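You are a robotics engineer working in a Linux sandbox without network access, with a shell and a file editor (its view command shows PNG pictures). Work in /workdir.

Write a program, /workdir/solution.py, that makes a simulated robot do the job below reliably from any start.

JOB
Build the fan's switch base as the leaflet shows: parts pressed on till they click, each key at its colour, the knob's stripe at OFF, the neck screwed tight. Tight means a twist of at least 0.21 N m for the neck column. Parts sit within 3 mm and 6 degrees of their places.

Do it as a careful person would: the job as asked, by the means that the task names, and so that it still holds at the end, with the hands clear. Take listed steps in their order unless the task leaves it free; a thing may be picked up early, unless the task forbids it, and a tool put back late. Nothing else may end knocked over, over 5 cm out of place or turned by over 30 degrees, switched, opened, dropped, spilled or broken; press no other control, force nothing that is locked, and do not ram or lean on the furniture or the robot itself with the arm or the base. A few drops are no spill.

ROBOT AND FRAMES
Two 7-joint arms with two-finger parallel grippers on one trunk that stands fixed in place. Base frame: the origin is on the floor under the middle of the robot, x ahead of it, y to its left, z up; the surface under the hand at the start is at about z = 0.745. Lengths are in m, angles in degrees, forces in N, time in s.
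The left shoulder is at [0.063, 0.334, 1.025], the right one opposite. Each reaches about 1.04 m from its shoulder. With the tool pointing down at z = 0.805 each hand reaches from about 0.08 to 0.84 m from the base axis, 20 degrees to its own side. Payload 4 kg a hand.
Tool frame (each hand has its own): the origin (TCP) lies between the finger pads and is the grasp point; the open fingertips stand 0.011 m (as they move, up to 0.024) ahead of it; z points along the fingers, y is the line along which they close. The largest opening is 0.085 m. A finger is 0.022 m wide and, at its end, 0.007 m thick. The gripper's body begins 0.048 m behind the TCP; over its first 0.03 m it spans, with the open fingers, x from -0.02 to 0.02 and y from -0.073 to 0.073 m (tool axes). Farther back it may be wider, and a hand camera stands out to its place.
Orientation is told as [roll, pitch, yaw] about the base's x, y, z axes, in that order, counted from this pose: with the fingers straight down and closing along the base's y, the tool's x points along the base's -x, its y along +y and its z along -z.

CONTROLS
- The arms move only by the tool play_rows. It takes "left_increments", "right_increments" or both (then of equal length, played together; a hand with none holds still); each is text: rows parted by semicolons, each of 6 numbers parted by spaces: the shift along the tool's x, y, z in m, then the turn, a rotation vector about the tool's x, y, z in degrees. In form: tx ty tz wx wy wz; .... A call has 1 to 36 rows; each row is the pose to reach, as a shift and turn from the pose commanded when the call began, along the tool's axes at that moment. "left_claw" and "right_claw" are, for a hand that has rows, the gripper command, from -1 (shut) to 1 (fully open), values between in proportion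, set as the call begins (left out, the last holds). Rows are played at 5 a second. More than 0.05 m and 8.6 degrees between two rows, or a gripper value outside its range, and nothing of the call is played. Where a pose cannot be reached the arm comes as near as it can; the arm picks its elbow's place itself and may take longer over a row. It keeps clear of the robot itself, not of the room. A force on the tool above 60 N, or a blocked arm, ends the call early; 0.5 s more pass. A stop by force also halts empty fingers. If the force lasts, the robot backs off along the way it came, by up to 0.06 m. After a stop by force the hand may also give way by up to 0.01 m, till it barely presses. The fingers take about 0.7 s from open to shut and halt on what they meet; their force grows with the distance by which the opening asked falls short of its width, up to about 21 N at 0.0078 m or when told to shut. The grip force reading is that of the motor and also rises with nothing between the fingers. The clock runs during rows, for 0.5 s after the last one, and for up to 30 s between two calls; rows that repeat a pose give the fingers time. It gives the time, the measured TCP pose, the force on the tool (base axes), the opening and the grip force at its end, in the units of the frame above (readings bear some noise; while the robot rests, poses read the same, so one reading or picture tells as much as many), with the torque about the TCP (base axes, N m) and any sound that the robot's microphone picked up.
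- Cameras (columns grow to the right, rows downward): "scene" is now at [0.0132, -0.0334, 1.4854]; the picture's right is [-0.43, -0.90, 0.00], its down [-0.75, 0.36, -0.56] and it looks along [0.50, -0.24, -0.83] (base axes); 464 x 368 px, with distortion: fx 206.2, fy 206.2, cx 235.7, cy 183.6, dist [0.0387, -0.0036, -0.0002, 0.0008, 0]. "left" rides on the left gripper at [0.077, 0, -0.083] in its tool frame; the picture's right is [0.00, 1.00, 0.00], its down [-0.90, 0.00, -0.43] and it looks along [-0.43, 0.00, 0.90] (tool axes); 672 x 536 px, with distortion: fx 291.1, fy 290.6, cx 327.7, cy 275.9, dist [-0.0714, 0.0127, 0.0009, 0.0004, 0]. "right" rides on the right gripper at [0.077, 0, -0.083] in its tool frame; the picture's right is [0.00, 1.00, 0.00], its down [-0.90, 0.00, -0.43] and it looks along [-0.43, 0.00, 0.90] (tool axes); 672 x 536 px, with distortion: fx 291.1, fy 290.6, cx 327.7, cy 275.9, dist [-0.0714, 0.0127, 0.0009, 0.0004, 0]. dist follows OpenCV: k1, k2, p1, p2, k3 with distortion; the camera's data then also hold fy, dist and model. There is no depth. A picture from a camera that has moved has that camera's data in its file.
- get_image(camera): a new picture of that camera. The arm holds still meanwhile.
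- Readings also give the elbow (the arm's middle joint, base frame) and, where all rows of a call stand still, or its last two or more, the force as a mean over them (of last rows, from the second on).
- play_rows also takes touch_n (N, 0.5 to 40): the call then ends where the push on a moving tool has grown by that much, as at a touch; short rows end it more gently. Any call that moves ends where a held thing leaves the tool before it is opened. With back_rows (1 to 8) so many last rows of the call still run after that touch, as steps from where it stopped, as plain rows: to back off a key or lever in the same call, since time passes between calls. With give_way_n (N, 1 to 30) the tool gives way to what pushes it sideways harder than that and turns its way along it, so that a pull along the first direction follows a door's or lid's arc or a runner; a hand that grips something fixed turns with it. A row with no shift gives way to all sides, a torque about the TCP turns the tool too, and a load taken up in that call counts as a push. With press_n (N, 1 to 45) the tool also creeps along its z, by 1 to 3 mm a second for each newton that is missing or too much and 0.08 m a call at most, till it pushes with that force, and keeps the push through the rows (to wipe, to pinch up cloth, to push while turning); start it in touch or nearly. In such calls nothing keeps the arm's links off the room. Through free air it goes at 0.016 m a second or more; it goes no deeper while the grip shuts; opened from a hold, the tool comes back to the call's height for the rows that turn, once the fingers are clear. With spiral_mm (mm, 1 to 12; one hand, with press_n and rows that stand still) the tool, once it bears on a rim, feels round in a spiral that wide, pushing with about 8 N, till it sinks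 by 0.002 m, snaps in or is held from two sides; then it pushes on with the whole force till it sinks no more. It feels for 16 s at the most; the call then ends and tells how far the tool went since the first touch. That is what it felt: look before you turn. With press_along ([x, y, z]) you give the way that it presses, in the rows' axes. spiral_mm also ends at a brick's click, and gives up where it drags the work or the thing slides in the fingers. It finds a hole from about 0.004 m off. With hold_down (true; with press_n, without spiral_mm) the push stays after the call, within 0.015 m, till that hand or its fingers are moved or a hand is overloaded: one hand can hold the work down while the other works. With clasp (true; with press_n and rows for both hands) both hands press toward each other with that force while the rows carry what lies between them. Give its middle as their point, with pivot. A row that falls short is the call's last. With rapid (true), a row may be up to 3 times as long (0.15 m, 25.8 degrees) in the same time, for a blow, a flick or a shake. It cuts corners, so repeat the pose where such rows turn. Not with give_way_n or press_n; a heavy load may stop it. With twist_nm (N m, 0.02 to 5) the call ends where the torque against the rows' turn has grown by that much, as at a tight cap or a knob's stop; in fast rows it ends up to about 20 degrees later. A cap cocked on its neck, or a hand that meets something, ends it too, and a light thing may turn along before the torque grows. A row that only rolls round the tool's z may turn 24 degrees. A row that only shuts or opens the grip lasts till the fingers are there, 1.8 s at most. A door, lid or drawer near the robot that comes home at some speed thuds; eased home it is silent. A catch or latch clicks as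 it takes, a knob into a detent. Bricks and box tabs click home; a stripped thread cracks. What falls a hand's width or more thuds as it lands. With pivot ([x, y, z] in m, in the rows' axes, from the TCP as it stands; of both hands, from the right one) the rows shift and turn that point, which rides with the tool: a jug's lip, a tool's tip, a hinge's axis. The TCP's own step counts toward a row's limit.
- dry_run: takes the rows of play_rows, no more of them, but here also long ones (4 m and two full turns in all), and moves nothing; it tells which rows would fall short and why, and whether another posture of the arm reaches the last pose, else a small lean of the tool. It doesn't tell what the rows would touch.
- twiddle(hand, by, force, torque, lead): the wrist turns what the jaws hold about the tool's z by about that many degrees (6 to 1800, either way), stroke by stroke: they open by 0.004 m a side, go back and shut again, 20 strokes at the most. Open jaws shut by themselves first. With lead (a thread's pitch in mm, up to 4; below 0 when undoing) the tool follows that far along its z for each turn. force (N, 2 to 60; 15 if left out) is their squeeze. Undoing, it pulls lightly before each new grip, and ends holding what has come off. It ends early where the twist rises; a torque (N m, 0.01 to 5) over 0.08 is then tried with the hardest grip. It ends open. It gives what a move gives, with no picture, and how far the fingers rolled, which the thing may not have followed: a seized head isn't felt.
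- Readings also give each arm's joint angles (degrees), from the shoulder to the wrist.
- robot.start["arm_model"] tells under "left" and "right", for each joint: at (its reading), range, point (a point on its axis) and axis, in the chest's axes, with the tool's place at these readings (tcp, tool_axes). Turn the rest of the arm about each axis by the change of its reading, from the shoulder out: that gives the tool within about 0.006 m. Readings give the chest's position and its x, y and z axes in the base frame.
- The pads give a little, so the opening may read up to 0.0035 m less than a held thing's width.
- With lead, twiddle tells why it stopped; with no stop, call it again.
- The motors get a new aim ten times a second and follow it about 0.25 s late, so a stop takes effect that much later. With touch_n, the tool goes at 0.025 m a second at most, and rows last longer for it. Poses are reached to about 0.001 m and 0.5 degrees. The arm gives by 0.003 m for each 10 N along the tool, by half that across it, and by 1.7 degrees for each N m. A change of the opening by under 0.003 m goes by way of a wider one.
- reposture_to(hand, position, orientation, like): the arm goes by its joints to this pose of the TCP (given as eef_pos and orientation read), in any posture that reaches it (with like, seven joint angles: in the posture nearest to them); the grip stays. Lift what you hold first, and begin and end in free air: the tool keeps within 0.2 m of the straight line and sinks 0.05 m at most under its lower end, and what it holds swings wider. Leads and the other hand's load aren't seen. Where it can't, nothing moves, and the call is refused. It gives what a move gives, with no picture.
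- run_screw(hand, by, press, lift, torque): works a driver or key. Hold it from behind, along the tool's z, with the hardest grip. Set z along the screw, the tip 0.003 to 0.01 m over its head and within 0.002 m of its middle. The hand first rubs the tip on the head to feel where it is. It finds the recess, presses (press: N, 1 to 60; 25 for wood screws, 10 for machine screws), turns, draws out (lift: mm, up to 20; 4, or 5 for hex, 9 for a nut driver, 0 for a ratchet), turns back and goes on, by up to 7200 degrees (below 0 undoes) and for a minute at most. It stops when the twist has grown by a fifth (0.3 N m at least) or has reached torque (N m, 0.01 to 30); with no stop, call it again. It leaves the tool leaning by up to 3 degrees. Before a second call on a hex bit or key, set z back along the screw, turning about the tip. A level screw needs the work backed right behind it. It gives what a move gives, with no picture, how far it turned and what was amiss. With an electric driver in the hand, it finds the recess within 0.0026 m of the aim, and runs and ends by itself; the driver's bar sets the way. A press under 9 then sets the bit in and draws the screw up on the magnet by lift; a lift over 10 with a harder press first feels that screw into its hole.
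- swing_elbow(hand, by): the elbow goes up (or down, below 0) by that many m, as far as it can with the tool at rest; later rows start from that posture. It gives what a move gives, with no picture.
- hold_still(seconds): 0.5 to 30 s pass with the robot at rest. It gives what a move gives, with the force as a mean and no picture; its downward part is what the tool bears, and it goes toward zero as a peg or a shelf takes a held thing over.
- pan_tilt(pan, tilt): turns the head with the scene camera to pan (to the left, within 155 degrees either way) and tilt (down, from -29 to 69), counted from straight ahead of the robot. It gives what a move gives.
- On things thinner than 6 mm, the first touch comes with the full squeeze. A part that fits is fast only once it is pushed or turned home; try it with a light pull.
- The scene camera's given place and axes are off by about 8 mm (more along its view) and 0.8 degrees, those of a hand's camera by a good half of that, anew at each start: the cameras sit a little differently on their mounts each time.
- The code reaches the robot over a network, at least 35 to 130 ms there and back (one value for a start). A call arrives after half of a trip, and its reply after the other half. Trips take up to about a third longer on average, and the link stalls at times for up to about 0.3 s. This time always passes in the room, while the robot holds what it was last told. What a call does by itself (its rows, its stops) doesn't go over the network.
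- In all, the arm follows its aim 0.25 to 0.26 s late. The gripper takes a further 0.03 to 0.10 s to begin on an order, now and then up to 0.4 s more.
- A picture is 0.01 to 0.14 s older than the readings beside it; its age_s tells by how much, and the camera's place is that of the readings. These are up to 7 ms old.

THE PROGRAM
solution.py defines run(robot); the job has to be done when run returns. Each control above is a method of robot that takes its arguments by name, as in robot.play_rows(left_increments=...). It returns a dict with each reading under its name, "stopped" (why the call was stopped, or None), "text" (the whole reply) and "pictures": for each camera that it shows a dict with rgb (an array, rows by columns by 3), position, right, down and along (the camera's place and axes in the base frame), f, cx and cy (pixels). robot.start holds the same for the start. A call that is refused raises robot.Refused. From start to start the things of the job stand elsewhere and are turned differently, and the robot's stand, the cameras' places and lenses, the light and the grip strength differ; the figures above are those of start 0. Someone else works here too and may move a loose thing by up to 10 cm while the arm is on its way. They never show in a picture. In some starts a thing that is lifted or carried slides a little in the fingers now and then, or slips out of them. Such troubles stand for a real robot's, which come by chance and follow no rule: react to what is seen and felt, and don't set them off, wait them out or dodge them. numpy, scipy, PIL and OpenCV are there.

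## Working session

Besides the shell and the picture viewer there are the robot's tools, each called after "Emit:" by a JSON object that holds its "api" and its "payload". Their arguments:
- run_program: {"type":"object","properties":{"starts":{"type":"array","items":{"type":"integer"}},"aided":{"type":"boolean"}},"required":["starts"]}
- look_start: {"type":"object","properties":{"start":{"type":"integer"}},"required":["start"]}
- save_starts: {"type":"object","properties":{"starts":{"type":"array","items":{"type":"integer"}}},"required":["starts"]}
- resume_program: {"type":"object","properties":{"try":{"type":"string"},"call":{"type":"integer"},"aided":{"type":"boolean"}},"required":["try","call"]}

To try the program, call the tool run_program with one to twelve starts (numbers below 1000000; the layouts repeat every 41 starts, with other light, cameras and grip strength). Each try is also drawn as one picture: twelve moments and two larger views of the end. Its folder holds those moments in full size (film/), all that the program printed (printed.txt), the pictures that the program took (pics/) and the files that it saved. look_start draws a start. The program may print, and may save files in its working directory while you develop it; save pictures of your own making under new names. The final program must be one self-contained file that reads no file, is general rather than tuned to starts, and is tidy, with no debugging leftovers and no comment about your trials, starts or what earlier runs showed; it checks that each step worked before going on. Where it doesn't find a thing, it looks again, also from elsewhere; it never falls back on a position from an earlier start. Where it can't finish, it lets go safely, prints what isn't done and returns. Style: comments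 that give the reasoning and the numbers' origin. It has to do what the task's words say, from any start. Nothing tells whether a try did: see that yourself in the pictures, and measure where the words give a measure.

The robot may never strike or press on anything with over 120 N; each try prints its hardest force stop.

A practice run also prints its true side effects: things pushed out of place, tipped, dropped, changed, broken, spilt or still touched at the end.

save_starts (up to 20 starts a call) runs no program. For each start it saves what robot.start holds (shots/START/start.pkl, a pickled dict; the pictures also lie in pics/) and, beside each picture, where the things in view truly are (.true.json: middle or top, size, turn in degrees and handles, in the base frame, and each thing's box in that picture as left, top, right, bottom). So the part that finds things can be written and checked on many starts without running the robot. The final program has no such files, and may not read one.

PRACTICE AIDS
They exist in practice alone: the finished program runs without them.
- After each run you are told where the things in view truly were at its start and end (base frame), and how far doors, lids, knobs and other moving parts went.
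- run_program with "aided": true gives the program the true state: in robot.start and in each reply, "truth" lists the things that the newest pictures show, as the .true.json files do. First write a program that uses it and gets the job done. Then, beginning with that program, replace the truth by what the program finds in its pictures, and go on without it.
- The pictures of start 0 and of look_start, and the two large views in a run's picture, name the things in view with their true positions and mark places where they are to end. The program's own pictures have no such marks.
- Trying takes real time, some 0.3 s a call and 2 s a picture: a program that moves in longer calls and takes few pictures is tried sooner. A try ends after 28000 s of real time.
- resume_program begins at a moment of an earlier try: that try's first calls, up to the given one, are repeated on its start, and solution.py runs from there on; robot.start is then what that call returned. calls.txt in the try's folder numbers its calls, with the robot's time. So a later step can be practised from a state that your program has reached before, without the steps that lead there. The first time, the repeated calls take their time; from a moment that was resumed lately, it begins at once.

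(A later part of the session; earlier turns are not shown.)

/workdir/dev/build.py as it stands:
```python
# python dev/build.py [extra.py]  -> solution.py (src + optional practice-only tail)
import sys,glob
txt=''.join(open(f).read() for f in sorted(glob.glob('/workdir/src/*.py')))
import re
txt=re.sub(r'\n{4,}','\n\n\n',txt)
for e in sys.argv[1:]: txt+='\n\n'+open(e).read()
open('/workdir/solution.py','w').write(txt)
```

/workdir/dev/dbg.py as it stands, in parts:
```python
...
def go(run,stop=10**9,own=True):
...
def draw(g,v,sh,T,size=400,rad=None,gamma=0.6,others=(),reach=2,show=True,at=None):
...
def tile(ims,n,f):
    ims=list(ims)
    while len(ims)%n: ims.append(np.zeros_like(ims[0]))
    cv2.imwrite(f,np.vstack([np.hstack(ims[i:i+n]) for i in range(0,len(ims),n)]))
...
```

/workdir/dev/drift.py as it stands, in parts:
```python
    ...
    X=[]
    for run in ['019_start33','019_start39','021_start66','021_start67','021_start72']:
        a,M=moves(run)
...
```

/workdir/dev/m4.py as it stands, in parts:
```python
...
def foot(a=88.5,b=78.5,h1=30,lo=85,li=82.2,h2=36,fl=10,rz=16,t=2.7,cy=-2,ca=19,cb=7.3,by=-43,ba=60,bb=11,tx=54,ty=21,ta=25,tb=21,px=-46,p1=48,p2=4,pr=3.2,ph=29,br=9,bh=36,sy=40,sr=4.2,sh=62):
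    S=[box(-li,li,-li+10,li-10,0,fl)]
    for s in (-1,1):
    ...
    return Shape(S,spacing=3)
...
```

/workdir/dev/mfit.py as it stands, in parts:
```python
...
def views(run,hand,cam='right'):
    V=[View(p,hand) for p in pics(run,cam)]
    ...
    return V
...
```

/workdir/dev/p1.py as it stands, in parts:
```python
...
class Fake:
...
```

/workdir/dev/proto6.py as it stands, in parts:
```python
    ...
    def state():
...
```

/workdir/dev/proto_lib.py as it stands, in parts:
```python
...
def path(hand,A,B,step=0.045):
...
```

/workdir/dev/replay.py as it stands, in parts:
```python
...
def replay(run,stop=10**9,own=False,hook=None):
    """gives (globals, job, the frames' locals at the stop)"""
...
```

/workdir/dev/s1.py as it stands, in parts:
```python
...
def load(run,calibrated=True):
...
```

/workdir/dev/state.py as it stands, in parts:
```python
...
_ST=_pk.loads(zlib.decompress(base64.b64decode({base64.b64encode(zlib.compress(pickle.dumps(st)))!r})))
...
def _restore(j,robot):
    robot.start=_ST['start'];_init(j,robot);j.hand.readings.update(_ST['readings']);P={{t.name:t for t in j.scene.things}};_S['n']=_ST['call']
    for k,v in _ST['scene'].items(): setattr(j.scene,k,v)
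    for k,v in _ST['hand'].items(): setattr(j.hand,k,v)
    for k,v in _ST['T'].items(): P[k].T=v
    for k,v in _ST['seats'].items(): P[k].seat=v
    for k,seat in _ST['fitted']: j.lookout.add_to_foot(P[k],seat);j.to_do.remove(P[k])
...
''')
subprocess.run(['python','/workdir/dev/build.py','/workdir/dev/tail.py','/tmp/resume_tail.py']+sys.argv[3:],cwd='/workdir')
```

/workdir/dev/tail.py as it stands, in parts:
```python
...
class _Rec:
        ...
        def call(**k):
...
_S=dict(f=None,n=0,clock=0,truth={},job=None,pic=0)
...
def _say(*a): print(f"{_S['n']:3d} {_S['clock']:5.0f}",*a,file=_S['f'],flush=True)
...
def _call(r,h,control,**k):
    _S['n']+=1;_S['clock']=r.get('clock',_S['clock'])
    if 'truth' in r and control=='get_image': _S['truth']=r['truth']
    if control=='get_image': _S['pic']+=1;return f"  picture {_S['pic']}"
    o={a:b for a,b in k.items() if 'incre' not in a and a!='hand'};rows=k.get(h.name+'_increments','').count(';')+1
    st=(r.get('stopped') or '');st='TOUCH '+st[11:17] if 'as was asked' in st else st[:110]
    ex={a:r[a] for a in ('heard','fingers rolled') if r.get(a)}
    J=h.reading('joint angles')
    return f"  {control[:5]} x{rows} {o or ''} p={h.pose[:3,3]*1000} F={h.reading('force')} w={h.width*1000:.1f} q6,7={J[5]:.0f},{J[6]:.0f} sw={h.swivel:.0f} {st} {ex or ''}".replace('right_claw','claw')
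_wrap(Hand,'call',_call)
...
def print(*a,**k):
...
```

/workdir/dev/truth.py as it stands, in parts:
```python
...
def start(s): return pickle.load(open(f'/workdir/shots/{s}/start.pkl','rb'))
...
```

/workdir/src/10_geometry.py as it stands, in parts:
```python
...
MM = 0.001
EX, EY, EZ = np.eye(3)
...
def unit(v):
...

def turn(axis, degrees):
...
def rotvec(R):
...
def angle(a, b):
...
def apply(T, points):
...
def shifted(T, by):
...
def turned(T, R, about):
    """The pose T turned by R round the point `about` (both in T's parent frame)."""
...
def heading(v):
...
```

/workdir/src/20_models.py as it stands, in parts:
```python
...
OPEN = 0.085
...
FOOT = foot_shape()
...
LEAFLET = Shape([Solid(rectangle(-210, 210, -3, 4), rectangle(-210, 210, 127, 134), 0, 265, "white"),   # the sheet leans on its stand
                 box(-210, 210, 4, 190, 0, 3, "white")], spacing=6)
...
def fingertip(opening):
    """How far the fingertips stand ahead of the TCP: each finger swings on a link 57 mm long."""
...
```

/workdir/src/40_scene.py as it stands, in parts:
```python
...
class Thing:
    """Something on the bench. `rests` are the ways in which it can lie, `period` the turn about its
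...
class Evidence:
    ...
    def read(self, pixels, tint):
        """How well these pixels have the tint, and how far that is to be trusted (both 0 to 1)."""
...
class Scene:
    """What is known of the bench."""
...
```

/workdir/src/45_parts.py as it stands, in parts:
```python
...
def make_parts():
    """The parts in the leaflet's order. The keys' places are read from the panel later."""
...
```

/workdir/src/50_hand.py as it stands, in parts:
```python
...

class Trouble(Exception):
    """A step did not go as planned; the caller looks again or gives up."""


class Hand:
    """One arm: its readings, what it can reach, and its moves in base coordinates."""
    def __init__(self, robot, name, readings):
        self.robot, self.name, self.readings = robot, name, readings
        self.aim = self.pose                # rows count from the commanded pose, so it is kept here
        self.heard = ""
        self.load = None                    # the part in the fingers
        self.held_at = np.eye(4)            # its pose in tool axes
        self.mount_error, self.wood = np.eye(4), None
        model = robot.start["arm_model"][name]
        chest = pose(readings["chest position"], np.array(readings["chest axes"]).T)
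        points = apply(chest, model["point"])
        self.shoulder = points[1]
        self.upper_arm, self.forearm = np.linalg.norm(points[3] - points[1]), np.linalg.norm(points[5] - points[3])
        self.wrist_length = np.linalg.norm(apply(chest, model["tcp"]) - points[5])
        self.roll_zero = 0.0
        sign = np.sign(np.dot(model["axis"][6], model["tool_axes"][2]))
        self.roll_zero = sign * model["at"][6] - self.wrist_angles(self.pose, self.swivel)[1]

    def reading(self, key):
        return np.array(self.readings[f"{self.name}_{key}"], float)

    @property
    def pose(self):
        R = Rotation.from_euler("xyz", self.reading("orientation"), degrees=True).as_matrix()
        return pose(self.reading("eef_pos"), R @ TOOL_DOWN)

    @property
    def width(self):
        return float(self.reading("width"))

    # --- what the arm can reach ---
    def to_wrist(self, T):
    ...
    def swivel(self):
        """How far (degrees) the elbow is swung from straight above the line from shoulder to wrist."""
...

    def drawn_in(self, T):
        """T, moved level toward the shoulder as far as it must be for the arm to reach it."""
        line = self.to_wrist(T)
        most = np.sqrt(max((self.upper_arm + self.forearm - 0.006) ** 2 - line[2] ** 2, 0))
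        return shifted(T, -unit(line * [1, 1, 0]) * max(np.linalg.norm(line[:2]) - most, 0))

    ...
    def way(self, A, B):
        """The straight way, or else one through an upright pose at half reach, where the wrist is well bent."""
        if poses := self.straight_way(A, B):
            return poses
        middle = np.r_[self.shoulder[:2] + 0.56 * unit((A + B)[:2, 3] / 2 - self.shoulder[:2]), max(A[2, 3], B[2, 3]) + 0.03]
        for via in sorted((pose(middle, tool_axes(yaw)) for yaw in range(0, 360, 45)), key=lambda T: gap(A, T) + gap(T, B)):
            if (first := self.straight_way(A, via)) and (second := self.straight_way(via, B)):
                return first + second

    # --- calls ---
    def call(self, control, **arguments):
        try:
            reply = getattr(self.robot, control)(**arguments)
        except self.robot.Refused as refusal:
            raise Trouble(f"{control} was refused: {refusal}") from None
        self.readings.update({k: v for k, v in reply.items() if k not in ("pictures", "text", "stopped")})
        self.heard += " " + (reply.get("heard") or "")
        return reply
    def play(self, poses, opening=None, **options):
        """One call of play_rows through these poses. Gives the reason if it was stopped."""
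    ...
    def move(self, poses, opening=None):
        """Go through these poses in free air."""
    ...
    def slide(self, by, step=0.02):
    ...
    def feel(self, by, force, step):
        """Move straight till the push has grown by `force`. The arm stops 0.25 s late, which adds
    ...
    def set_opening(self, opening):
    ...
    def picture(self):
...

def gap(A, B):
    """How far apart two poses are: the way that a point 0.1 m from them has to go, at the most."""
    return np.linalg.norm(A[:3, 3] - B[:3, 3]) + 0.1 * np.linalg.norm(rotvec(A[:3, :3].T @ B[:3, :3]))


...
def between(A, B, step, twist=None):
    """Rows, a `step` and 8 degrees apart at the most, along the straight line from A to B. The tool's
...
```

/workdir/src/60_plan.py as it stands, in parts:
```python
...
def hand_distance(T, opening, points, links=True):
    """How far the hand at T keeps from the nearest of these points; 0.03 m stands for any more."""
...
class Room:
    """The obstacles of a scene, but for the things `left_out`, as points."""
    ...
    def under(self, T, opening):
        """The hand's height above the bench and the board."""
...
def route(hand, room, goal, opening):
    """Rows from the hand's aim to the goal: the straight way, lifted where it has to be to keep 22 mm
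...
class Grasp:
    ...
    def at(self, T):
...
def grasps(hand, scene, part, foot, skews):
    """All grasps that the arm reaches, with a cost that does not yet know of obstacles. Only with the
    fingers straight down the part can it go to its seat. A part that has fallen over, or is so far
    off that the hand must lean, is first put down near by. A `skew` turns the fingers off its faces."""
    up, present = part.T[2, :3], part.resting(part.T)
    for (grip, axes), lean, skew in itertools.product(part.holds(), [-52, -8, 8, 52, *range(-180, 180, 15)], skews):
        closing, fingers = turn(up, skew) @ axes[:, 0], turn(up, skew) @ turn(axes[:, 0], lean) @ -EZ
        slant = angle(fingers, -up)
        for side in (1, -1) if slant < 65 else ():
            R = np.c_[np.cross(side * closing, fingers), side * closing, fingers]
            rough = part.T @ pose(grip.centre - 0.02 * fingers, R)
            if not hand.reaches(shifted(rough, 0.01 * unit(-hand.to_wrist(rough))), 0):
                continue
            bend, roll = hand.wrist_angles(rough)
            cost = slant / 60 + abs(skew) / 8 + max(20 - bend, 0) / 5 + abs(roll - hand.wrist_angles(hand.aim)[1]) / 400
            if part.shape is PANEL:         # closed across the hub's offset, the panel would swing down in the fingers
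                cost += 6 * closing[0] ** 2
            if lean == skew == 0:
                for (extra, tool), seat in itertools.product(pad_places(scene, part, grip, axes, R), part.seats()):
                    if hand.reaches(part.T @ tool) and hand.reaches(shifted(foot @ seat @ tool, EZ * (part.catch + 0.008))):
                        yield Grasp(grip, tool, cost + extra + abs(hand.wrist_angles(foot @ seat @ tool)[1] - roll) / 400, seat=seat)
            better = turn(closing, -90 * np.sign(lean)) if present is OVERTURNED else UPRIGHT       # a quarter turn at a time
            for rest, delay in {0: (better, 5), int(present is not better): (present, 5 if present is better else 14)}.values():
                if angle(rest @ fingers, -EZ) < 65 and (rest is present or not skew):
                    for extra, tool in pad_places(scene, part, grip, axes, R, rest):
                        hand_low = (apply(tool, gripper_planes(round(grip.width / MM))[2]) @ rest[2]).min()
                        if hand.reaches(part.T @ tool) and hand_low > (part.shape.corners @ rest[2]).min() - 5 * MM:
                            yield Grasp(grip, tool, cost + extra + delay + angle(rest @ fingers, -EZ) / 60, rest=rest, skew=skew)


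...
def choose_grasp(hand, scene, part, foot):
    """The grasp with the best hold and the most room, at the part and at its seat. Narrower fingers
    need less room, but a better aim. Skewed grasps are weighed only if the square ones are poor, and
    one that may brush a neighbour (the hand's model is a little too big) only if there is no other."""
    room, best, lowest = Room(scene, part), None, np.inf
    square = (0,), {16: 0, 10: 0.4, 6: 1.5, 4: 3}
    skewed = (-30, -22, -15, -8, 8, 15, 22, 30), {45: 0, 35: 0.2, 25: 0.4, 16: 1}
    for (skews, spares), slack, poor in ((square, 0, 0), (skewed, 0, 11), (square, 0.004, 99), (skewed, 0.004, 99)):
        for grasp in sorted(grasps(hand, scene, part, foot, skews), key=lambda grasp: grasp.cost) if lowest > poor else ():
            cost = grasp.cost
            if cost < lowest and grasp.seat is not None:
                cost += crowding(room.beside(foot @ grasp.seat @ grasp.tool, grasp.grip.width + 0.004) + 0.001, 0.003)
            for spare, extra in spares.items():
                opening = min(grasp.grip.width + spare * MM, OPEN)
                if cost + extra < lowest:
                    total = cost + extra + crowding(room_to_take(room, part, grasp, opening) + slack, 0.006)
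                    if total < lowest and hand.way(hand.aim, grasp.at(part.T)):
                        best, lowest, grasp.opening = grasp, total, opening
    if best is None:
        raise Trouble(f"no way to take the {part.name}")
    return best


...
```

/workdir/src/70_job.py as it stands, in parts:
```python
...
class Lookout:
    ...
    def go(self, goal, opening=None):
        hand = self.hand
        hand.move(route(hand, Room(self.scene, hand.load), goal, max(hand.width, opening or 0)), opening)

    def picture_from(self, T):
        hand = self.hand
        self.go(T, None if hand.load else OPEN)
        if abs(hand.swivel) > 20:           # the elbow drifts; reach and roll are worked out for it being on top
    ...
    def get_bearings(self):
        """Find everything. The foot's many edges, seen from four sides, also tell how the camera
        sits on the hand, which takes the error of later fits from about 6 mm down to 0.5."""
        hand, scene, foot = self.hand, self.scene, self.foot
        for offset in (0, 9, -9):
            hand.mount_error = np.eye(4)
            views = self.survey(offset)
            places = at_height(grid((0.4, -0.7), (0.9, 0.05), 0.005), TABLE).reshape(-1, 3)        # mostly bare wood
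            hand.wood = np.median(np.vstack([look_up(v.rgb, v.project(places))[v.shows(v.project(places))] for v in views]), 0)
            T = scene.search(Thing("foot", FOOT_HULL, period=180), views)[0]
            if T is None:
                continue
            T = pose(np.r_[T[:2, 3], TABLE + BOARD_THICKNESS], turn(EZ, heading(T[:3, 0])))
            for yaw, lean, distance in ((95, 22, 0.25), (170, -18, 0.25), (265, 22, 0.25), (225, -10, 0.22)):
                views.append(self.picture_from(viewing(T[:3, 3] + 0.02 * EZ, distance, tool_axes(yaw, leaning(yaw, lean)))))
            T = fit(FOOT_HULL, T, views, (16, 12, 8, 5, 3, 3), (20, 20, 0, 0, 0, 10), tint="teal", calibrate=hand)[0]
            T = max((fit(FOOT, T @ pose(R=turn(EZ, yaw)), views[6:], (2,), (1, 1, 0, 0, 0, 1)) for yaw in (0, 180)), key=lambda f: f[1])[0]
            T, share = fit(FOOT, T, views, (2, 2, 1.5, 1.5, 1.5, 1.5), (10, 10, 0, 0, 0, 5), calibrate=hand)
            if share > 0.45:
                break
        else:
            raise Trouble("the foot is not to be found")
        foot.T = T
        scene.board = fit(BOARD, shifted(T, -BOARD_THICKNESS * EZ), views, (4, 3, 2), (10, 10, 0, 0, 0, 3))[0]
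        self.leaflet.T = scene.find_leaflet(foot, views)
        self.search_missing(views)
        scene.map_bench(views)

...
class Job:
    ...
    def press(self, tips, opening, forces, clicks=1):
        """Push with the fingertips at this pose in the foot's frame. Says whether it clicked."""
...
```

```bash
cd /workdir; cat > /tmp/exp2.py <<'EOF'
def _rest(j):
    h=j.hand;A=h.aim.copy();F=j.foot.T;seat_z=0.8288
    def tell(w): _say('   >>',w,repr(h.heard),'F',h.reading('force'),'tq',np.round(h.reading('ft_torque'),2).tolist(),'off',(h.pose[:3,3]-[*A[:2,3],seat_z])*1000);h.heard=''
    def z(): return h.pose[2,3]-seat_z
    def to(dx,dy,dz): h.play(between(h.aim,pose([A[0,3]+dx*MM,A[1,3]+dy*MM,seat_z+dz*MM],A[:3,:3]),0.004))
    h.feel(-(z()+0.006)*EZ,1.5,0.001);tell('touch')
    h.play([h.aim]*4,press_n=4,spiral_mm=3);tell('spiral')
    popped='pop' in _S.get('heard','')
    h.set_opening(0.042);h.slide(0.03*EZ,0.012);h.picture()
    # recovery: lift an inner key, push it down again
    T=pose(apply(F,[0.0145,-0.045,0.0465+fingertip(0.028)]),A[:3,:3])
    h.move(between(h.aim,shifted(T,0.03*EZ),0.02));h.play(between(h.aim,T,0.004),touch_n=4);h.set_opening(0);tell('gripped')
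    h.feel(-0.012*EZ,12,0.0012);tell('push 12')
    h.feel(0.005*EZ,2.5,0.0005);tell('lift');h.picture();_say([(t['name'][:10],t['centre'],t['tilt']) for t in _S['truth'] if 'key' in t['name']])
    h.feel(-0.012*EZ,8,0.0008);tell('push 8')
    h.feel(-0.012*EZ,14,0.0012);tell('push 14')
    h.set_opening(0.042);h.slide(0.035*EZ,0.012);h.picture()
    j.press(pose((0.0435,-0.048,0.051),F[:3,:3].T@A[:3,:3]),0.0,(6,12,20));tell('bare stem');h.picture()
EOF
time python dev/state.py 021_start67 180 /tmp/exp2.py; cat /tmp/rp/021_start67/steps.txt | tail -3 | cut -c1-150
```

```text
stopped: End('end')
['weight', 'capacitor', 'switch block', 'timer', 'panel', 'neck', 'white key', 'yellow key']
179   446    hold ok=True n=41 moved [0. 0. 0.] [0. 0. 0.] at [ 569.  -235.9  821.3] yaw -90.2 tilt 0 | ERR [-0.   0.1  0.3] dyaw -0.2 true tilt 2
179   446    foot share 0.64 at [ 613.5 -280.4  821.5] yaw -89.9 tilt 0 | ERR [ 0.5 -0.4  0. ] dyaw 0.1 true tilt 0
180   448   play_ x4 {'touch_n': 1.5} p=[ 569.3 -237.4  841. ] F=[-0.2  0.  -0.9] w=27.9 q6,7=53,68 sw=13  
real	0m52.436s
user	1m8.666s
sys	0m1.029s
```

Emit:
{"api": "resume_program", "payload": {"try": "021_start67", "call": 180, "aided": true}}

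```text
start 67: the program ran to its end; ended at 489 s after 26 calls; force stops 0; side effects: none; picture: runs/024_start67/film.png
truly, at the start (base frame, m): iron ballast weight middle [0.561, 0.107, 0.756], turned 93.0 degrees; top panel middle [0.66, -0.551, 0.764], turned -91.0 degrees; capacitor middle [0.786, -0.026, 0.757], turned 100.0 degrees; key switch block middle [0.554, -0.017, 0.774], turned 148.0 degrees; clockwork timer middle [0.641, -0.12, 0.774], turned -103.0 degrees; neck column middle [0.442, -0.007, 0.787], turned -121.0 degrees; speed key middle [0.465, -0.546, 0.758], turned -69.0 degrees; speed key middle [0.653, -0.407, 0.761], turned 4.0 degrees; speed key middle [0.401, -0.504, 0.752], turned 77.0 degrees; speed key middle [0.507, -0.466, 0.761], turned 101.0 degrees; timer knob middle [0.493, -0.12, 0.762], turned -120.0 degrees; lamp lens middle [0.422, -0.276, 0.753], turned -82.0 degrees; desk fan foot middle [0.613, -0.28, 0.785], turned -90.0 degrees; switch parts board middle [0.613, -0.28, 0.749], turned -90.0 degrees; yellow t-shirt middle [0.561, 0.258, 0.777], its own corners (two of the hem, then the upper outer ends) [[0.54, 0.315, 0.746], [0.587, 0.265, 0.746], [0.551, 0.152, 0.749], [0.525, 0.23, 0.746]], the middle of its top edge [0.528, 0.243, 0.804], 18% lying open
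truly, at the end (base frame, m): iron ballast weight middle [0.64, -0.234, 0.775], turned 90.0 degrees; top panel middle [0.614, -0.28, 0.794], turned -90.0 degrees; capacitor middle [0.612, -0.28, 0.776], turned 90.0 degrees; key switch block middle [0.571, -0.28, 0.785], turned -90.0 degrees; clockwork timer middle [0.633, -0.332, 0.785], turned -90.0 degrees; neck column middle [0.653, -0.28, 0.847], turned 179.0 degrees; speed key middle [0.569, -0.236, 0.806], turned 90.0 degrees; speed key middle [0.568, -0.265, 0.805], turned 90.0 degrees; speed key middle [0.568, -0.294, 0.805], turned 91.0 degrees; speed key middle [0.507, -0.466, 0.761], turned 101.0 degrees; timer knob middle [0.493, -0.12, 0.762], turned -120.0 degrees; lamp lens middle [0.422, -0.276, 0.753], turned -82.0 degrees; desk fan foot middle [0.613, -0.28, 0.785], turned -90.0 degrees; switch parts board middle [0.613, -0.28, 0.749], turned -90.0 degrees; yellow t-shirt middle [0.561, 0.258, 0.777], its own corners (two of the hem, then the upper outer ends) [[0.54, 0.315, 0.746], [0.587, 0.265, 0.746], [0.551, 0.152, 0.749], [0.525, 0.23, 0.746]], the middle of its top edge [0.528, 0.243, 0.804], 18% lying open
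Not fitted: red key, blue key, knob, lens.
```

```bash
cd /workdir; dev/L 024_start67 0 999 260 | sed 's/stopped in row.*commanded pose//'
```

```text
181 452 x19 {'touch_n': 1.5} p=[569. -237. 835.9] F=[-0.5 0.6 -0.5] w=27.9 sw=12 TOUCH row 7 
181 452 >> touch ' ' F [-0.5 0.6 -0.5] tq [0.03, 0.0, -0.02] off [0.3 -0. 7.1]
182 455 x4 {'press_n': 4, 'spiral_mm': 3} p=[568.4 -236.7 830.5] F=[-0.6 0.1 1.7] w=27.9 sw=12  is now t 
182 455 >> spiral ' ' F [-0.6 0.1 1.7] tq [0.03, 0.04, 0.01] off [-0.3 0.3 1.7]
183 456 x1 {'claw': -0.01} p=[568.4 -236.7 829.5] F=[-0.1 -0.3 -0.2] w=42.0 sw=13 
184 457 x4 p=[568.8 -236.9 860.8] F=[0.7 -0.5 0.1] w=42.0 sw=12 
186 458 x4 p=[568.9 -294.2 855.1] F=[0.2 -1. -0.3] w=42.0 sw=13 
187 461 x8 {'touch_n': 4} p=[568.8 -294.8 824.5] F=[-0.3 -0.5 0.3] w=42.0 sw=13 
188 462 x1 {'claw': -1.0} p=[568.4 -294.8 824.7] F=[-1.2 0. -0.2] w=27.9 sw=13 
188 462 >> gripped ' ' F [-1.2 0. -0.2] tq [0.02, 0.05, 0.02] off [-0.3 -57.8 -4.1]
189 464 x10 {'touch_n': 12} p=[568.4 -294.8 824.7] F=[-0.4 1. 0.1] w=27.9 sw=13 TOUCH row 7 
189 464 >> push 12 ' ' F [-0.4 1. 0.1] tq [-0.01, 0.04, 0.03] off [-0.3 -57.8 -4.1]
190 465 x10 {'touch_n': 2.5} p=[568.4 -294.8 824.7] F=[-0.8 1.4 -0.4] w=27.9 sw=13 TOUCH row 4 
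190 465 >> lift ' ' F [-0.8 1.4 -0.4] tq [-0.01, 0.05, 0.06] off [-0.3 -57.8 -4.1]
191 465 [('key switch', [0.571, -0.28, 0.785], 0), ('speed key', [0.569, -0.236, 0.806], 0), ('speed key', [0.568, -0.265, 0.805], 0), ('speed key', [0.568, -0.294, 0.805], 0), ('speed key', [0.507, -0.466, 0.761], 0)]
192 467 x15 {'touch_n': 8} p=[568.5 -294.8 824.7] F=[-0.7 0.1 0.6] w=27.9 sw=13 TOUCH row 7 
192 467 >> push 8 ' ' F [-0.7 0.1 0.6] tq [0.01, 0.06, 0.05] off [-0.2 -57.8 -4.1]
193 469 x10 {'touch_n': 14} p=[568.5 -294.8 824.7] F=[-1.2 0.7 0.8] w=27.9 sw=13 TOUCH row 7 
193 469 >> push 14 ' ' F [-1.2 0.7 0.8] tq [-0.04, 0.06, 0.09] off [-0.2 -57.8 -4.1]
194 470 x1 {'claw': -0.01} p=[569.3 -295.3 824.5] F=[-0.8 -0.2 -0.9] w=42.6 sw=13 
195 471 x4 p=[568.5 -295.3 859.7] F=[-0.4 -0.2 -0.5] w=41.9 sw=12 
197 473 x3 p=[565.4 -323.7 860.7] F=[-0.1 -0.7 0. ] w=42.5 sw=13 
198 474 x4 {'claw': -1.0} p=[565.3 -324.5 857.7] F=[-0.9 0.7 -0.2] w=0.2 sw=12 
199 476 x4 p=[565.3 -323.8 836.3] F=[0.2 0.4 0.7] w=0.2 sw=12 
200 478 x12 {'touch_n': 1.5} p=[565.3 -323.4 828.9] F=[-0.4 1. 0.2] w=0.2 sw=13 TOUCH row 9 
201 479 x7 {'touch_n': 6} p=[565.7 -323.5 828.9] F=[0.1 0.6 0.4] w=0.2 sw=13 TOUCH row 4 
202 481 x10 {'touch_n': 12} p=[565.5 -323.5 828.8] F=[-0.1 0.3 1.7] w=0.2 sw=13 TOUCH row 7 
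203 484 x14 {'touch_n': 20} p=[566.1 -323.9 828.9] F=[0.1 -0.1 0.9] w=0.2 sw=13 TOUCH row 11 
203 484 push False
204 485 x4 p=[565.6 -323.5 863.8] F=[1.1 0.6 -0.5] w=0.2 sw=13 
204 485 >> bare stem ' ' F [1.1 0.6 -0.5] tq [0.0, -0.01, 0.0] off [-3.1 -86.5 35. ]
205 485 -- withdraw
206 489 x15 {'claw': 1.0} p=[462.6 -455.5 1024.7] F=[0. -0.1 -0.6] w=85.2 sw=-0 
206 489 !!! Not fitted: red key, blue key, knob, lens.
```

```bash
cd /workdir/dev; ./L 021_start71 21 24 200 | grep -v "search [^t]"; ./L 021_start71 100 106 200; cat > /tmp/t.py <<'EOF'
import sys;sys.path.insert(0,'/workdir/dev')
from dbg import *
import pickle
g,job,loc,V=go('021_start71',104)
S=job.scene;h=job.hand
pickle.dump(dict(T={t.name:t.T for t in S.things},scene={k:getattr(S,k) for k in ('board','cloth','bench','beyond')},aim=h.aim),open('/tmp/s71.pkl','wb'))
cv2.imwrite('/tmp/o.png',V[-1].rgb[...,::-1])
EOF
python /tmp/t.py
```

```text
 21 37 x9 {'claw': 1.0} p=[655.7 -337.3 898.5] F=[-1.1 0.8 -0.5] w=85.3 sw=14 
 22 37 search timer n=10 w=0 -> 0.75 at [961.3 2. 765.7] yaw 84.8 tilt 1 | ERR [0.3 -0. 0.7] dyaw 0.8 tt 0 (4.4s)
 22 37 bearings mount [-0.1 1.2 -4.6] [0.1 -0.1 -0.3] wood [148. 140. 113.] foot at [712.9 -279.9 785. ] yaw -90.0 tilt 0 | ERR [-0.1 0.1 -0. ] dyaw 0.0 tt 0 leaflet True cloth 756 bench 1660 (24.0s)
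 22 37 === weight
 22 37 -- take
 23 61 x6 {'claw': 1.0} p=[532.9 -264.9 835.2] F=[-0.2 0. 0. ] w=85.3 sw=12 
 24 61 spot weight same=True at [583. -201.5 764.8] yaw 35.4 tilt 0 | ERR [0. 0.5 -0.2] dyaw 0.4 tt 0
 24 61 grasp SEAT w=36 open=52 lean=0 skew=0 cost=1.7 tip=[0. 0. 12.] room=17.2
100 210 foot share 0.67 at [712.7 -279.6 785. ] yaw -90.0 tilt 0 | ERR [-0.3 0.4 -0. ] dyaw 0.0 tt 0
100 210 inspect ok apart 0.2 at [670.7 -279.7 784.5] yaw -89.8 tilt 0 | ERR [-0.3 0.3 -0.5] dyaw 0.2 tt 0
100 210 === timer
100 210 -- take
101 214 x13 {'claw': 1.0} p=[879.9 22.2 827.5] F=[0.3 -1.4 0.2] w=85.2 sw=4 
102 214 search timer n=1 w=0.012 -> 0.77 at [961.5 2.4 765.6] yaw 84.5 tilt 0 | ERR [0.5 0.4 0.6] dyaw 0.5 tt 0
102 214 spot timer same=True at [961.7 2.6 765.3] yaw 84.5 tilt 0 | ERR [0.7 0.6 0.3] dyaw 0.5 tt 0
102 214 !!! timer: no way to take the timer
102 214 -- back_off
103 217 x5 p=[879.1 22.3 867.7] F=[-1. 0.3 0.1] w=85.2 sw=5 
103 217 -- take
104 220 x6 {'claw': 1.0} p=[879.9 23.9 827.9] F=[-0.4 0.4 -0.8] w=85.2 sw=4 
105 220 search timer n=1 w=0.012 -> 0.75 at [961.4 2.2 765.7] yaw 84.4 tilt 0 | ERR [0.4 0.2 0.7] dyaw 0.4 tt 0
105 220 spot timer same=True at [961.7 2.4 765.3] yaw 84.4 tilt 0 | ERR [0.7 0.4 0.3] dyaw 0.4 tt 0
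105 220 !!! timer: no way to take the timer
105 220 -- back_off
106 223 x5 p=[879.3 24. 867. ] F=[0.2 -0.5 -0.3] w=85.2 sw=4 
106 223 -- take
capacitor: it is no longer where it was
timer: no way to take the timer
stopped: End('end')
```

View /tmp/o.png

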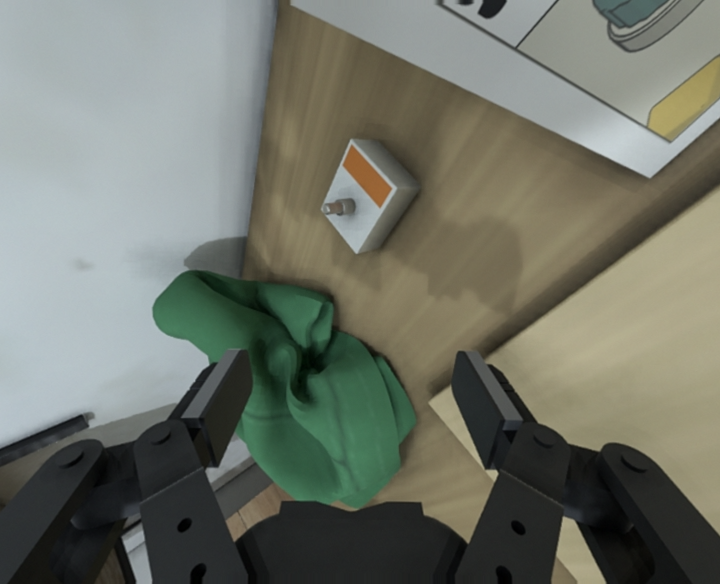

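```bash
cd /workdir/dev; cat > /tmp/t.py <<'EOF'
import sys;sys.path.insert(0,'/workdir/dev')
from p1 import *
import pickle
st=pickle.load(open('/tmp/s71.pkl','rb'));s0=log('021_start71')[0][2];h=Hand(Fake(s0),'right',dict(s0));h.aim=st['aim']
inside,keys,outside=make_parts();foot=Thing('foot',FOOT);leaf=Thing('leaflet',LEAFLET);S=Scene(foot,[leaf]+[p for p in inside+keys+outside if p.name in st['T']])
for t in S.things: t.T=st['T'][t.name]
for k,v in st['scene'].items(): setattr(S,k,v)
p=inside[3];print(leaf.T,apply(leaf.T,[[-.21,0,0],[-.21,.13,.265]]),h.upper_arm+h.forearm,h.wrist_length)
R=Room(S,p)
for sk in ((0,),(-30,-22,-15,-8,8,15,22,30)):
  for g in sorted(grasps(h,S,p,foot.T,sk),key=lambda g:g.cost)[:24]:
    T=g.at(p.T);o=min(g.grip.width+(0.016 if sk==(0,) else 0.025),OPEN)
    print(g.skew,round(g.grip.width*1000),'lean',round(angle(g.tool[:3,2],-EZ)),'head',round(heading(T[:3,2])),'camz %.2f'%T[2,0],'cost %.1f'%g.cost,'own %.1f'%(1000*hand_distance(g.tool,o,p.shape.cloud,links=False)),'under %.1f'%(1000*R.under(T,o)),'things %.1f'%(1000*hand_distance(T,o,R.points)),'up %.1f'%(1000*hand_distance(shifted(T,0.015*EZ),o,R.points)),'cloth %.1f'%(1000*hand_distance(T,o,S.cloth)),bool(h.way(h.aim,T)))
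EOF
python /tmp/t.py
```

```text
[[-0.    1.    0.    0.87]
 [-1.   -0.   -0.   -0.28]
 [-0.   -0.    1.    0.74]
 [ 0.    0.    0.    1.  ]] [[ 0.87 -0.07  0.74]
 [ 1.   -0.07  1.01]] 0.7352303477929795 0.3095000323101759
8 48 lean 60 head 3 camz 0.87 cost 8.5 own 10.0 under 4.6 things -5.2 up -3.0 cloth 26.8 True
8 48 lean 60 head 3 camz 0.87 cost 8.9 own 10.0 under 4.8 things -4.0 up -3.5 cloth 26.5 True
8 48 lean 60 head 3 camz 0.87 cost 9.1 own 10.0 under 4.9 things -3.1 up -4.6 cloth 25.5 True
15 48 lean 52 head 10 camz 0.79 cost 9.4 own 8.1 under 6.1 things -12.1 up -6.6 cloth 30.0 True
8 48 lean 52 head 3 camz 0.79 cost 9.5 own 10.0 under 6.2 things -3.7 up -4.4 cloth 29.2 True
15 48 lean 52 head 10 camz 0.79 cost 9.8 own 8.1 under 5.8 things -10.1 up -5.4 cloth 30.0 True
8 48 lean 60 head 3 camz 0.87 cost 9.8 own 10.0 under 5.0 things -4.8 up -4.5 cloth 26.1 True
15 48 lean 52 head 10 camz 0.79 cost 10.5 own 8.1 under 6.2 things -9.1 up -6.4 cloth 30.0 True
15 48 lean 60 head 10 camz 0.87 cost 10.7 own 8.1 under 4.6 things -12.4 up -7.0 cloth 30.0 True
15 48 lean 52 head 10 camz 0.79 cost 10.8 own 8.1 under 5.8 things -7.1 up -8.4 cloth 30.0 True
15 48 lean 60 head 10 camz 0.87 cost 11.0 own 8.1 under 4.8 things -10.6 up -5.0 cloth 30.0 True
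22 48 lean 52 head 17 camz 0.79 cost 11.1 own 6.8 under 6.1 things -17.1 up -12.0 cloth 30.0 True
15 48 lean 60 head 10 camz 0.87 cost 11.3 own 8.1 under 4.9 things -8.6 up -4.6 cloth 30.0 True
22 48 lean 52 head 17 camz 0.79 cost 11.7 own 6.8 under 5.8 things -16.5 up -10.0 cloth 30.0 True
15 48 lean 60 head 10 camz 0.87 cost 12.0 own 8.1 under 4.7 things -6.2 up -7.6 cloth 30.0 True
22 48 lean 52 head 17 camz 0.79 cost 12.2 own 6.8 under 6.2 things -14.5 up -9.5 cloth 30.0 True
30 48 lean 52 head 25 camz 0.79 cost 12.3 own 5.7 under 6.1 things -15.9 up -17.3 cloth 30.0 True
30 48 lean 52 head 25 camz 0.79 cost 12.5 own 5.7 under 5.8 things -16.1 up -16.2 cloth 30.0 True
22 48 lean 52 head 17 camz 0.79 cost 12.6 own 6.8 under 5.8 things -12.5 up -7.8 cloth 30.0 True
30 48 lean 52 head 25 camz 0.79 cost 13.2 own 5.7 under 6.2 things -16.9 up -16.0 cloth 30.0 True
30 48 lean 52 head 25 camz 0.79 cost 13.5 own 5.7 under 5.8 things -17.8 up -14.0 cloth 30.0 True
```

```bash
cd /workdir; python - <<'EOF'
def sub(path, old, new, n=1):
    s=open(path).read(); assert s.count(old)>=1, (path, old[:60]); assert n!=1 or s.count(old)==1,(path,old[:60],s.count(old)); open(path,'w').write(s.replace(old,new))
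P='src/60_plan.py'
sub(P,"[-52, -8, 8, 52, *range(-180, 180, 15)]","[-68, -52, -8, 8, 52, 68, *range(-180, 180, 15)]")
sub(P,"if slant < 65 else ()","if slant < 70 else ()")
sub(P,"if angle(rest @ fingers, -EZ) < 65 and","if angle(rest @ fingers, -EZ) < 70 and")
sub(P,"(-30, -22, -15, -8, 8, 15, 22, 30)","(-30, -22, -15, -8, -4, 4, 8, 15, 22, 30)")
EOF
sed -i 's/(-30,-22,-15,-8,8,15,22,30)/(-8,-4,4,8)/' /tmp/t.py; python /tmp/t.py
```

```text
[[-0.    1.    0.    0.87]
 [-1.   -0.   -0.   -0.28]
 [-0.   -0.    1.    0.74]
 [ 0.    0.    0.    1.  ]] [[ 0.87 -0.07  0.74]
 [ 1.   -0.07  1.01]] 0.7352303477929795 0.3095000323101759
0 48 lean 68 head -5 camz 0.93 cost 7.9 own 8.0 under -1.8 things 4.3 up 5.1 cloth 18.3 True
0 48 lean 68 head -5 camz 0.93 cost 8.2 own 8.0 under -11.0 things 4.3 up 5.5 cloth 18.2 True
0 48 lean 68 head -5 camz 0.93 cost 8.4 own 8.0 under -10.2 things 4.8 up 5.9 cloth 18.2 True
0 48 lean 68 head -5 camz 0.93 cost 8.6 own 8.0 under -11.4 things 5.3 up 6.2 cloth 17.8 True
4 48 lean 60 head -1 camz 0.87 cost 8.0 own 11.2 under 5.2 things -1.0 up -0.7 cloth 24.0 True
4 48 lean 68 head -1 camz 0.93 cost 8.4 own 11.2 under -1.8 things -0.8 up -0.5 cloth 20.6 True
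4 48 lean 60 head -1 camz 0.87 cost 8.4 own 11.2 under 4.8 things -0.7 up -0.3 cloth 24.0 True
8 48 lean 60 head 3 camz 0.87 cost 8.5 own 10.0 under 4.6 things -5.2 up -3.0 cloth 26.8 True
4 48 lean 68 head -1 camz 0.93 cost 8.7 own 11.2 under -2.0 things -0.6 up -0.3 cloth 19.2 True
4 48 lean 60 head -1 camz 0.87 cost 8.7 own 11.2 under 4.9 things -0.6 up -0.1 cloth 24.0 True
8 48 lean 68 head 3 camz 0.93 cost 8.9 own 10.0 under -1.8 things -5.8 up -3.9 cloth 23.5 True
8 48 lean 60 head 3 camz 0.87 cost 8.9 own 10.0 under 4.8 things -4.0 up -3.5 cloth 26.5 True
4 48 lean 68 head -1 camz 0.93 cost 9.0 own 11.2 under -10.2 things -0.5 up -0.2 cloth 20.0 True
8 48 lean 60 head 3 camz 0.87 cost 9.1 own 10.0 under 4.9 things -3.1 up -4.6 cloth 25.5 True
4 48 lean 68 head -1 camz 0.93 cost 9.1 own 11.2 under -11.4 things -0.3 up 0.0 cloth 20.8 True
8 48 lean 68 head 3 camz 0.93 cost 9.2 own 10.0 under -2.0 things -5.3 up -4.7 cloth 22.3 True
4 48 lean 60 head -1 camz 0.87 cost 9.3 own 11.2 under 5.0 things -0.4 up 0.0 cloth 23.0 True
8 48 lean 52 head 3 camz 0.79 cost 9.5 own 10.0 under 6.2 things -3.7 up -4.4 cloth 29.2 True
8 48 lean 68 head 3 camz 0.93 cost 9.5 own 10.0 under -10.2 things -3.3 up -4.6 cloth 23.1 True
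8 48 lean 68 head 3 camz 0.93 cost 9.6 own 10.0 under -11.4 things -3.9 up -4.8 cloth 23.9 True
8 48 lean 60 head 3 camz 0.87 cost 9.8 own 10.0 under 5.0 things -4.8 up -4.5 cloth 26.1 True
```

```bash
cd /workdir; python - <<'EOF'
def sub(path, old, new, n=1):
    s=open(path).read(); assert s.count(old)>=1, (path, old[:60]); assert n!=1 or s.count(old)==1,(path,old[:60],s.count(old)); open(path,'w').write(s.replace(old,new))
P='src/60_plan.py'
sub(P,"[-68, -52, -8, 8, 52, 68, *range(-180, 180, 15)]","[-64, -52, -8, 8, 52, 64, *range(-180, 180, 15)]")
sub(P,"if slant < 70 else ()","if slant < 65 else ()")
sub(P,"if angle(rest @ fingers, -EZ) < 70 and","if angle(rest @ fingers, -EZ) < 65 and")

H='src/50_hand.py'
s=open(H).read()
a=s.index('        model = robot.start["arm_model"][name]'); b=s.index('    def reading(self, key):')
s=s[:a]+'''        self.rack = np.array([0.28, -0.596, RACK[2]])       # as near as it can stand, till the foot is found
        model = robot.start["arm_model"][name]
        chest = pose(readings["chest position"], np.array(readings["chest axes"]).T)
        self.links = apply(chest, model["point"]), np.array(model["axis"]) @ chest[:3, :3].T, np.radians(model["at"])
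        self.tool, self.limits = chest @ pose(model["tcp"], np.array(model["tool_axes"]).T), np.radians(model["range"])
        self.shoulder, elbow, wrist = self.links[0][1::2]
        self.upper_arm, self.forearm = np.linalg.norm(elbow - self.shoulder), np.linalg.norm(wrist - elbow)
        self.wrist_length = np.linalg.norm(self.tool[:3, 3] - wrist)
        self.roll_zero = 0.0
        sign = np.sign(np.dot(model["axis"][6], model["tool_axes"][2]))
        self.roll_zero = sign * model["at"][6] - self.wrist_angles(self.pose, swivel_of(self.links[0]))[1]

'''+s[b:]
a=s.index('    @property\n    def swivel(self):'); b=s.index('    def drawn_in(self, T):')
s=s[:a]+'''    def elbow(self, T, swivel):
        """Where the elbow is, from the shoulder, with the tool at T."""
        line = self.to_wrist(T)
        length, out = min(np.linalg.norm(line), self.upper_arm + self.forearm - MM), unit(line)
        along = (self.upper_arm ** 2 - self.forearm ** 2 + length ** 2) / (2 * length)
        up = unit(EZ - out[2] * out)
        return along * out + np.sqrt(max(self.upper_arm ** 2 - along ** 2, 0)) * (turn(out, swivel) @ up if swivel else up)

    def wrist_angles(self, T, swivel=0.0):
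        """The bend and the roll of the wrist with the tool at T. Bent backward, it could only get there
        by way of straight; then just the sideways part of the bend counts."""
        line, elbow = self.to_wrist(T), self.elbow(T, swivel)
        forearm, hinge = np.array([line - elbow, np.cross(elbow, line)]) @ T[:3, :3]
        bend = angle(forearm, EZ) if np.cross(hinge, forearm)[2] > 0 else abs(90 - angle(hinge, EZ))
        return bend, (self.roll_zero + 270 - heading(forearm)) % 360 - 180

    def off_rack(self, *corners):
        """How far the line through these corners of the arm keeps from the rack."""
        points = np.linspace(corners[:-1], corners[1:], 8).reshape(-1, 3) - self.rack
        points[:, ::2] = np.maximum(points[:, ::2], 0)
        return np.linalg.norm(points, axis=1).min()

    def reaches(self, T, spare=1.0):
        """The wrist bends to 117 degrees and rolls to 175, and swings wildly when it is nearly
        straight. Goals keep well inside that; poses on the way (`spare` 0) only just."""
        line = self.to_wrist(T)
        if not 0.26 + 0.02 * spare < np.linalg.norm(line) < self.upper_arm + self.forearm - 0.003 - 0.005 * spare:
            return False
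        if line[1] < -0.1 and self.off_rack(self.shoulder, self.shoulder + self.elbow(T, -15), self.shoulder + line, T[:3, 3]) < OFF_RACK:
            return False
        bend, roll = self.wrist_angles(T)
        return 5 + 4 * spare < bend < 113 - 5 * spare and abs(roll) < 168 - 10 * spare

'''+s[b:]
a=s.index('    # --- calls ---')
s=s[:a]+'''    # --- where the elbow goes ---
    def chain(self, joints):
        """For these joint angles: the tool's pose, its Jacobian, and a point on each joint's axis."""
        moved, points, axes = np.eye(4), [], []
        for point, axis, zero, joint in zip(*self.links, joints):
            points.append(apply(moved, point))
            axes.append(moved[:3, :3] @ axis)
            moved = moved @ turned(np.eye(4), turn(axis, np.degrees(joint - zero)), point)
        T = moved @ self.tool
        return T, np.c_[np.cross(axes, T[:3, 3] - points), axes].T, np.array(points)

    def follow(self, joints, goal):
        """The joint angles after a short move. The arm takes the least joint motion that will do."""
        for _ in range(2):
            T, J, _ = self.chain(joints)
            miss = np.r_[(goal - T)[:3, 3], rotvec(goal[:3, :3] @ T[:3, :3].T)]
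            joints = joints + J.T @ np.linalg.solve(J @ J.T + 1e-4 * np.eye(6), miss)
        return joints

    def swung(self, joints, degrees):
        """The joint angles with the elbow swung round and the tool where it is."""
        T, J, points = self.chain(joints)
        idle = np.linalg.svd(J)[2][6]
        return self.follow(joints + idle * np.radians(degrees) / (J[3:, :3] @ idle[:3] @ unit(points[5] - points[1])), T)

    def strain(self, joints, poses):
        """How badly the arm would fare along these poses: near the rack, near a joint's stop, and with
        its elbow far from the top at the end, which the reach and the roll were worked out for."""
        worst = 0
        for T in poses:
            joints = self.follow(joints, T)
            points, to_stop = self.chain(joints)[2], np.degrees(np.abs(joints[:, None] - self.limits).min())
            worst = max(worst, 500 * (OFF_RACK - self.off_rack(*points[1::2], T[:3, 3])), (5 - to_stop) / 2)
        return worst + max(abs(swivel_of(points)) - 22, 0) / 4

    def set_elbow_for(self, poses):
        """The elbow drifts as the wrist rolls. Where that would end badly, swing it the other way first,
        in steps so small that the tool stays put."""
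        now = np.radians(self.reading("joint angles"))
        least, best = self.strain(now, poses), []
        for way in (-12, 12):
            steps = [now]
            while len(steps) < min(least, 5):
                steps.append(self.swung(steps[-1], way))
                if (strain := self.strain(steps[-1], poses) + len(steps) - 1) < least:
                    least, best = strain, steps[1:]
        if least > 15:
            raise Trouble("the rack is in the way")
        for joints in best:
            self.call("reposture_to", hand=self.name, position=self.reading("eef_pos").tolist(),
                      orientation=self.reading("orientation").tolist(), like=np.degrees(joints).tolist())
            self.aim = self.pose

'''+s[a:]
s=s.replace('''def gap(A, B):''','''def swivel_of(points):
    """How far (degrees) an arm's elbow is swung from straight above the line from shoulder to wrist."""
    line, elbow = unit(points[5] - points[1]), points[3] - points[1]
    up = unit(EZ - line[2] * line)
    return np.degrees(np.arctan2(np.cross(line, up) @ elbow, up @ elbow))


def gap(A, B):''')
s=s.replace('''

class Trouble(Exception):''','''
# A rack's frame stands at the bench's right front corner. This is its top corner as seen from the foot's
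# place (m, base axes); from there its post goes down and its bar back. The arm touches it at 0.09 m.
RACK, OFF_RACK = np.array([-0.434, -0.316, 1.28]), 0.13


class Trouble(Exception):''',1)
open(H,'w').write(s)
J='src/70_job.py'
sub(J,'''        hand = self.hand
        hand.move(route(hand, Room(self.scene, hand.load), goal, max(hand.width, opening or 0)), opening)
''','''        hand = self.hand
        rows = route(hand, Room(self.scene, hand.load), goal, max(hand.width, opening or 0))
        hand.set_elbow_for(rows)
        hand.move(rows, opening)
''')
sub(J,'''        hand = self.hand
        self.go(T, None if hand.load else OPEN)
        if abs(hand.swivel) > 20:           # the elbow drifts; reach and roll are worked out for it being on top
            hand.call("swing_elbow", hand=hand.name, by=0.2)
        return hand.picture()
''','''        self.go(T, None if self.hand.load else OPEN)
        return self.hand.picture()
''')
sub(J,'''        foot.T = T
        scene.board''','''        foot.T, hand.rack = T, RACK + T[:3, 3] * [1, 1, 0]
        scene.board''')
sub('dev/tail.py',"sw={h.swivel:.0f}","sw={swivel_of(h.chain(np.radians(J))[2]):.0f} rk={h.off_rack(*h.chain(np.radians(J))[2][1::2]):.2f}")
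sub('dev/tail.py',"if 'incre' not in a and a!='hand'","if 'incre' not in a and a not in('hand','like','position','orientation')")
sub('dev/state.py',"for k,v in _ST['seats']","j.hand.rack=RACK+j.scene.board[:3,3]*[1,1,0]\n    for k,v in _ST['seats']")
EOF
sed -n 1,60p src/10_geometry.py; python /tmp/t.py | head -14
```

```text
# ----------------------------------------------------------------------------------------------
# Geometry. Poses are 4 x 4 matrices, lengths are metres unless a name or comment says mm.
# ----------------------------------------------------------------------------------------------
MM = 0.001
EX, EY, EZ = np.eye(3)
TOOL_DOWN = np.diag([-1.0, 1.0, -1.0])      # tool axes at the orientation [0, 0, 0]


def unit(v):
    return v / (np.linalg.norm(v, axis=-1, keepdims=True) + 1e-12)


def turn(axis, degrees):
    return cv2.Rodrigues(unit(np.asarray(axis, float)) * np.radians(degrees))[0]


def rotvec(R):
    return Rotation.from_matrix(R).as_rotvec()


def angle(a, b):
    return np.degrees(np.arccos(np.clip(unit(a) @ unit(b), -1, 1)))


def pose(p=(0, 0, 0), R=None):
    T = np.eye(4)
    T[:3, 3] = p
    if R is not None:
        T[:3, :3] = R
    return T


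def inv(T):
    return pose(-T[:3, :3].T @ T[:3, 3], T[:3, :3].T)


def apply(T, points):
    return np.asarray(points) @ T[:3, :3].T + T[:3, 3]


def shifted(T, by):
    return pose(T[:3, 3] + by, T[:3, :3])


def turned(T, R, about):
    """The pose T turned by R round the point `about` (both in T's parent frame)."""
    return pose(about + R @ (T[:3, 3] - about), R @ T[:3, :3])


def heading(v):
    return np.degrees(np.arctan2(v[1], v[0]))


def align(a, b):
    """The smallest turn that takes direction a to direction b."""
    axis = np.cross(a, b)
    if np.linalg.norm(axis) < 1e-9:
        axis = np.cross(a, EX if abs(unit(a)[0]) < 0.9 else EY)
    return turn(axis, angle(a, b))

[[-0.    1.    0.    0.87]
 [-1.   -0.   -0.   -0.28]
 [-0.   -0.    1.    0.74]
 [ 0.    0.    0.    1.  ]] [[ 0.87 -0.07  0.74]
 [ 1.   -0.07  1.01]] 0.7352303477929795 0.3095000323101759
0 48 lean 64 head -5 camz 0.90 cost 7.9 own 8.0 under -3.2 things 3.8 up 5.4 cloth 19.7 True
0 48 lean 64 head -5 camz 0.90 cost 8.2 own 8.0 under -3.2 things 4.6 up 5.8 cloth 19.4 True
0 48 lean 64 head -5 camz 0.90 cost 8.6 own 8.0 under -3.2 things 5.4 up 6.2 cloth 18.7 True
4 48 lean 60 head -1 camz 0.87 cost 8.0 own 11.2 under 5.2 things -1.0 up -0.7 cloth 24.0 True
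4 48 lean 64 head -1 camz 0.90 cost 8.3 own 11.2 under 4.8 things -0.8 up -0.5 cloth 21.8 True
4 48 lean 60 head -1 camz 0.87 cost 8.4 own 11.2 under 4.8 things -0.7 up -0.3 cloth 24.0 True
4 48 lean 64 head -1 camz 0.90 cost 8.4 own 11.2 under -3.2 things -0.7 up -0.3 cloth 20.8 True
8 48 lean 60 head 3 camz 0.87 cost 8.5 own 10.0 under 4.6 things -5.2 up -3.0 cloth 26.8 True
4 48 lean 64 head -1 camz 0.90 cost 8.7 own 11.2 under -3.2 things -0.6 up -0.2 cloth 21.0 True
```

```bash
cd /workdir/dev; cat > /tmp/t.py <<'EOF'
import sys;sys.path.insert(0,'/workdir/dev')
from dbg import *
import pickle
R=[]
def hook(g):
    f=g['Lookout'].spot
    def spot(s,p,views):
        r=f(s,p,views)
        if 'key' in p.name and p.T is not None: R.append((p.name,p.T.copy(),views[-1],g['_S']['n']))
        return r
    g['Lookout'].spot=spot
g,job,loc=replay('021_start72',280,True,hook)
ims=[draw(g,v,g['KEYS']['red'],T,size=260,show=False,gamma=0.8) for n,T,v,c in R];tile(ims,6,'/tmp/o.png');print([(n,c) for n,T,v,c in R])
pickle.dump([(n,T,v.rgb,v.pose,v.f,v.centre,v.free,c) for n,T,v,c in R],open('/tmp/keys72.pkl','wb'))
EOF
python /tmp/t.py | tail -1
```

```text
[('white key', 154), ('white key', 156), ('yellow key', 170), ('yellow key', 172), ('yellow key', 184), ('yellow key', 186), ('red key', 200), ('red key', 202), ('red key', 214), ('red key', 216), ('red key', 244), ('red key', 246), ('red key', 274), ('red key', 276)]
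```

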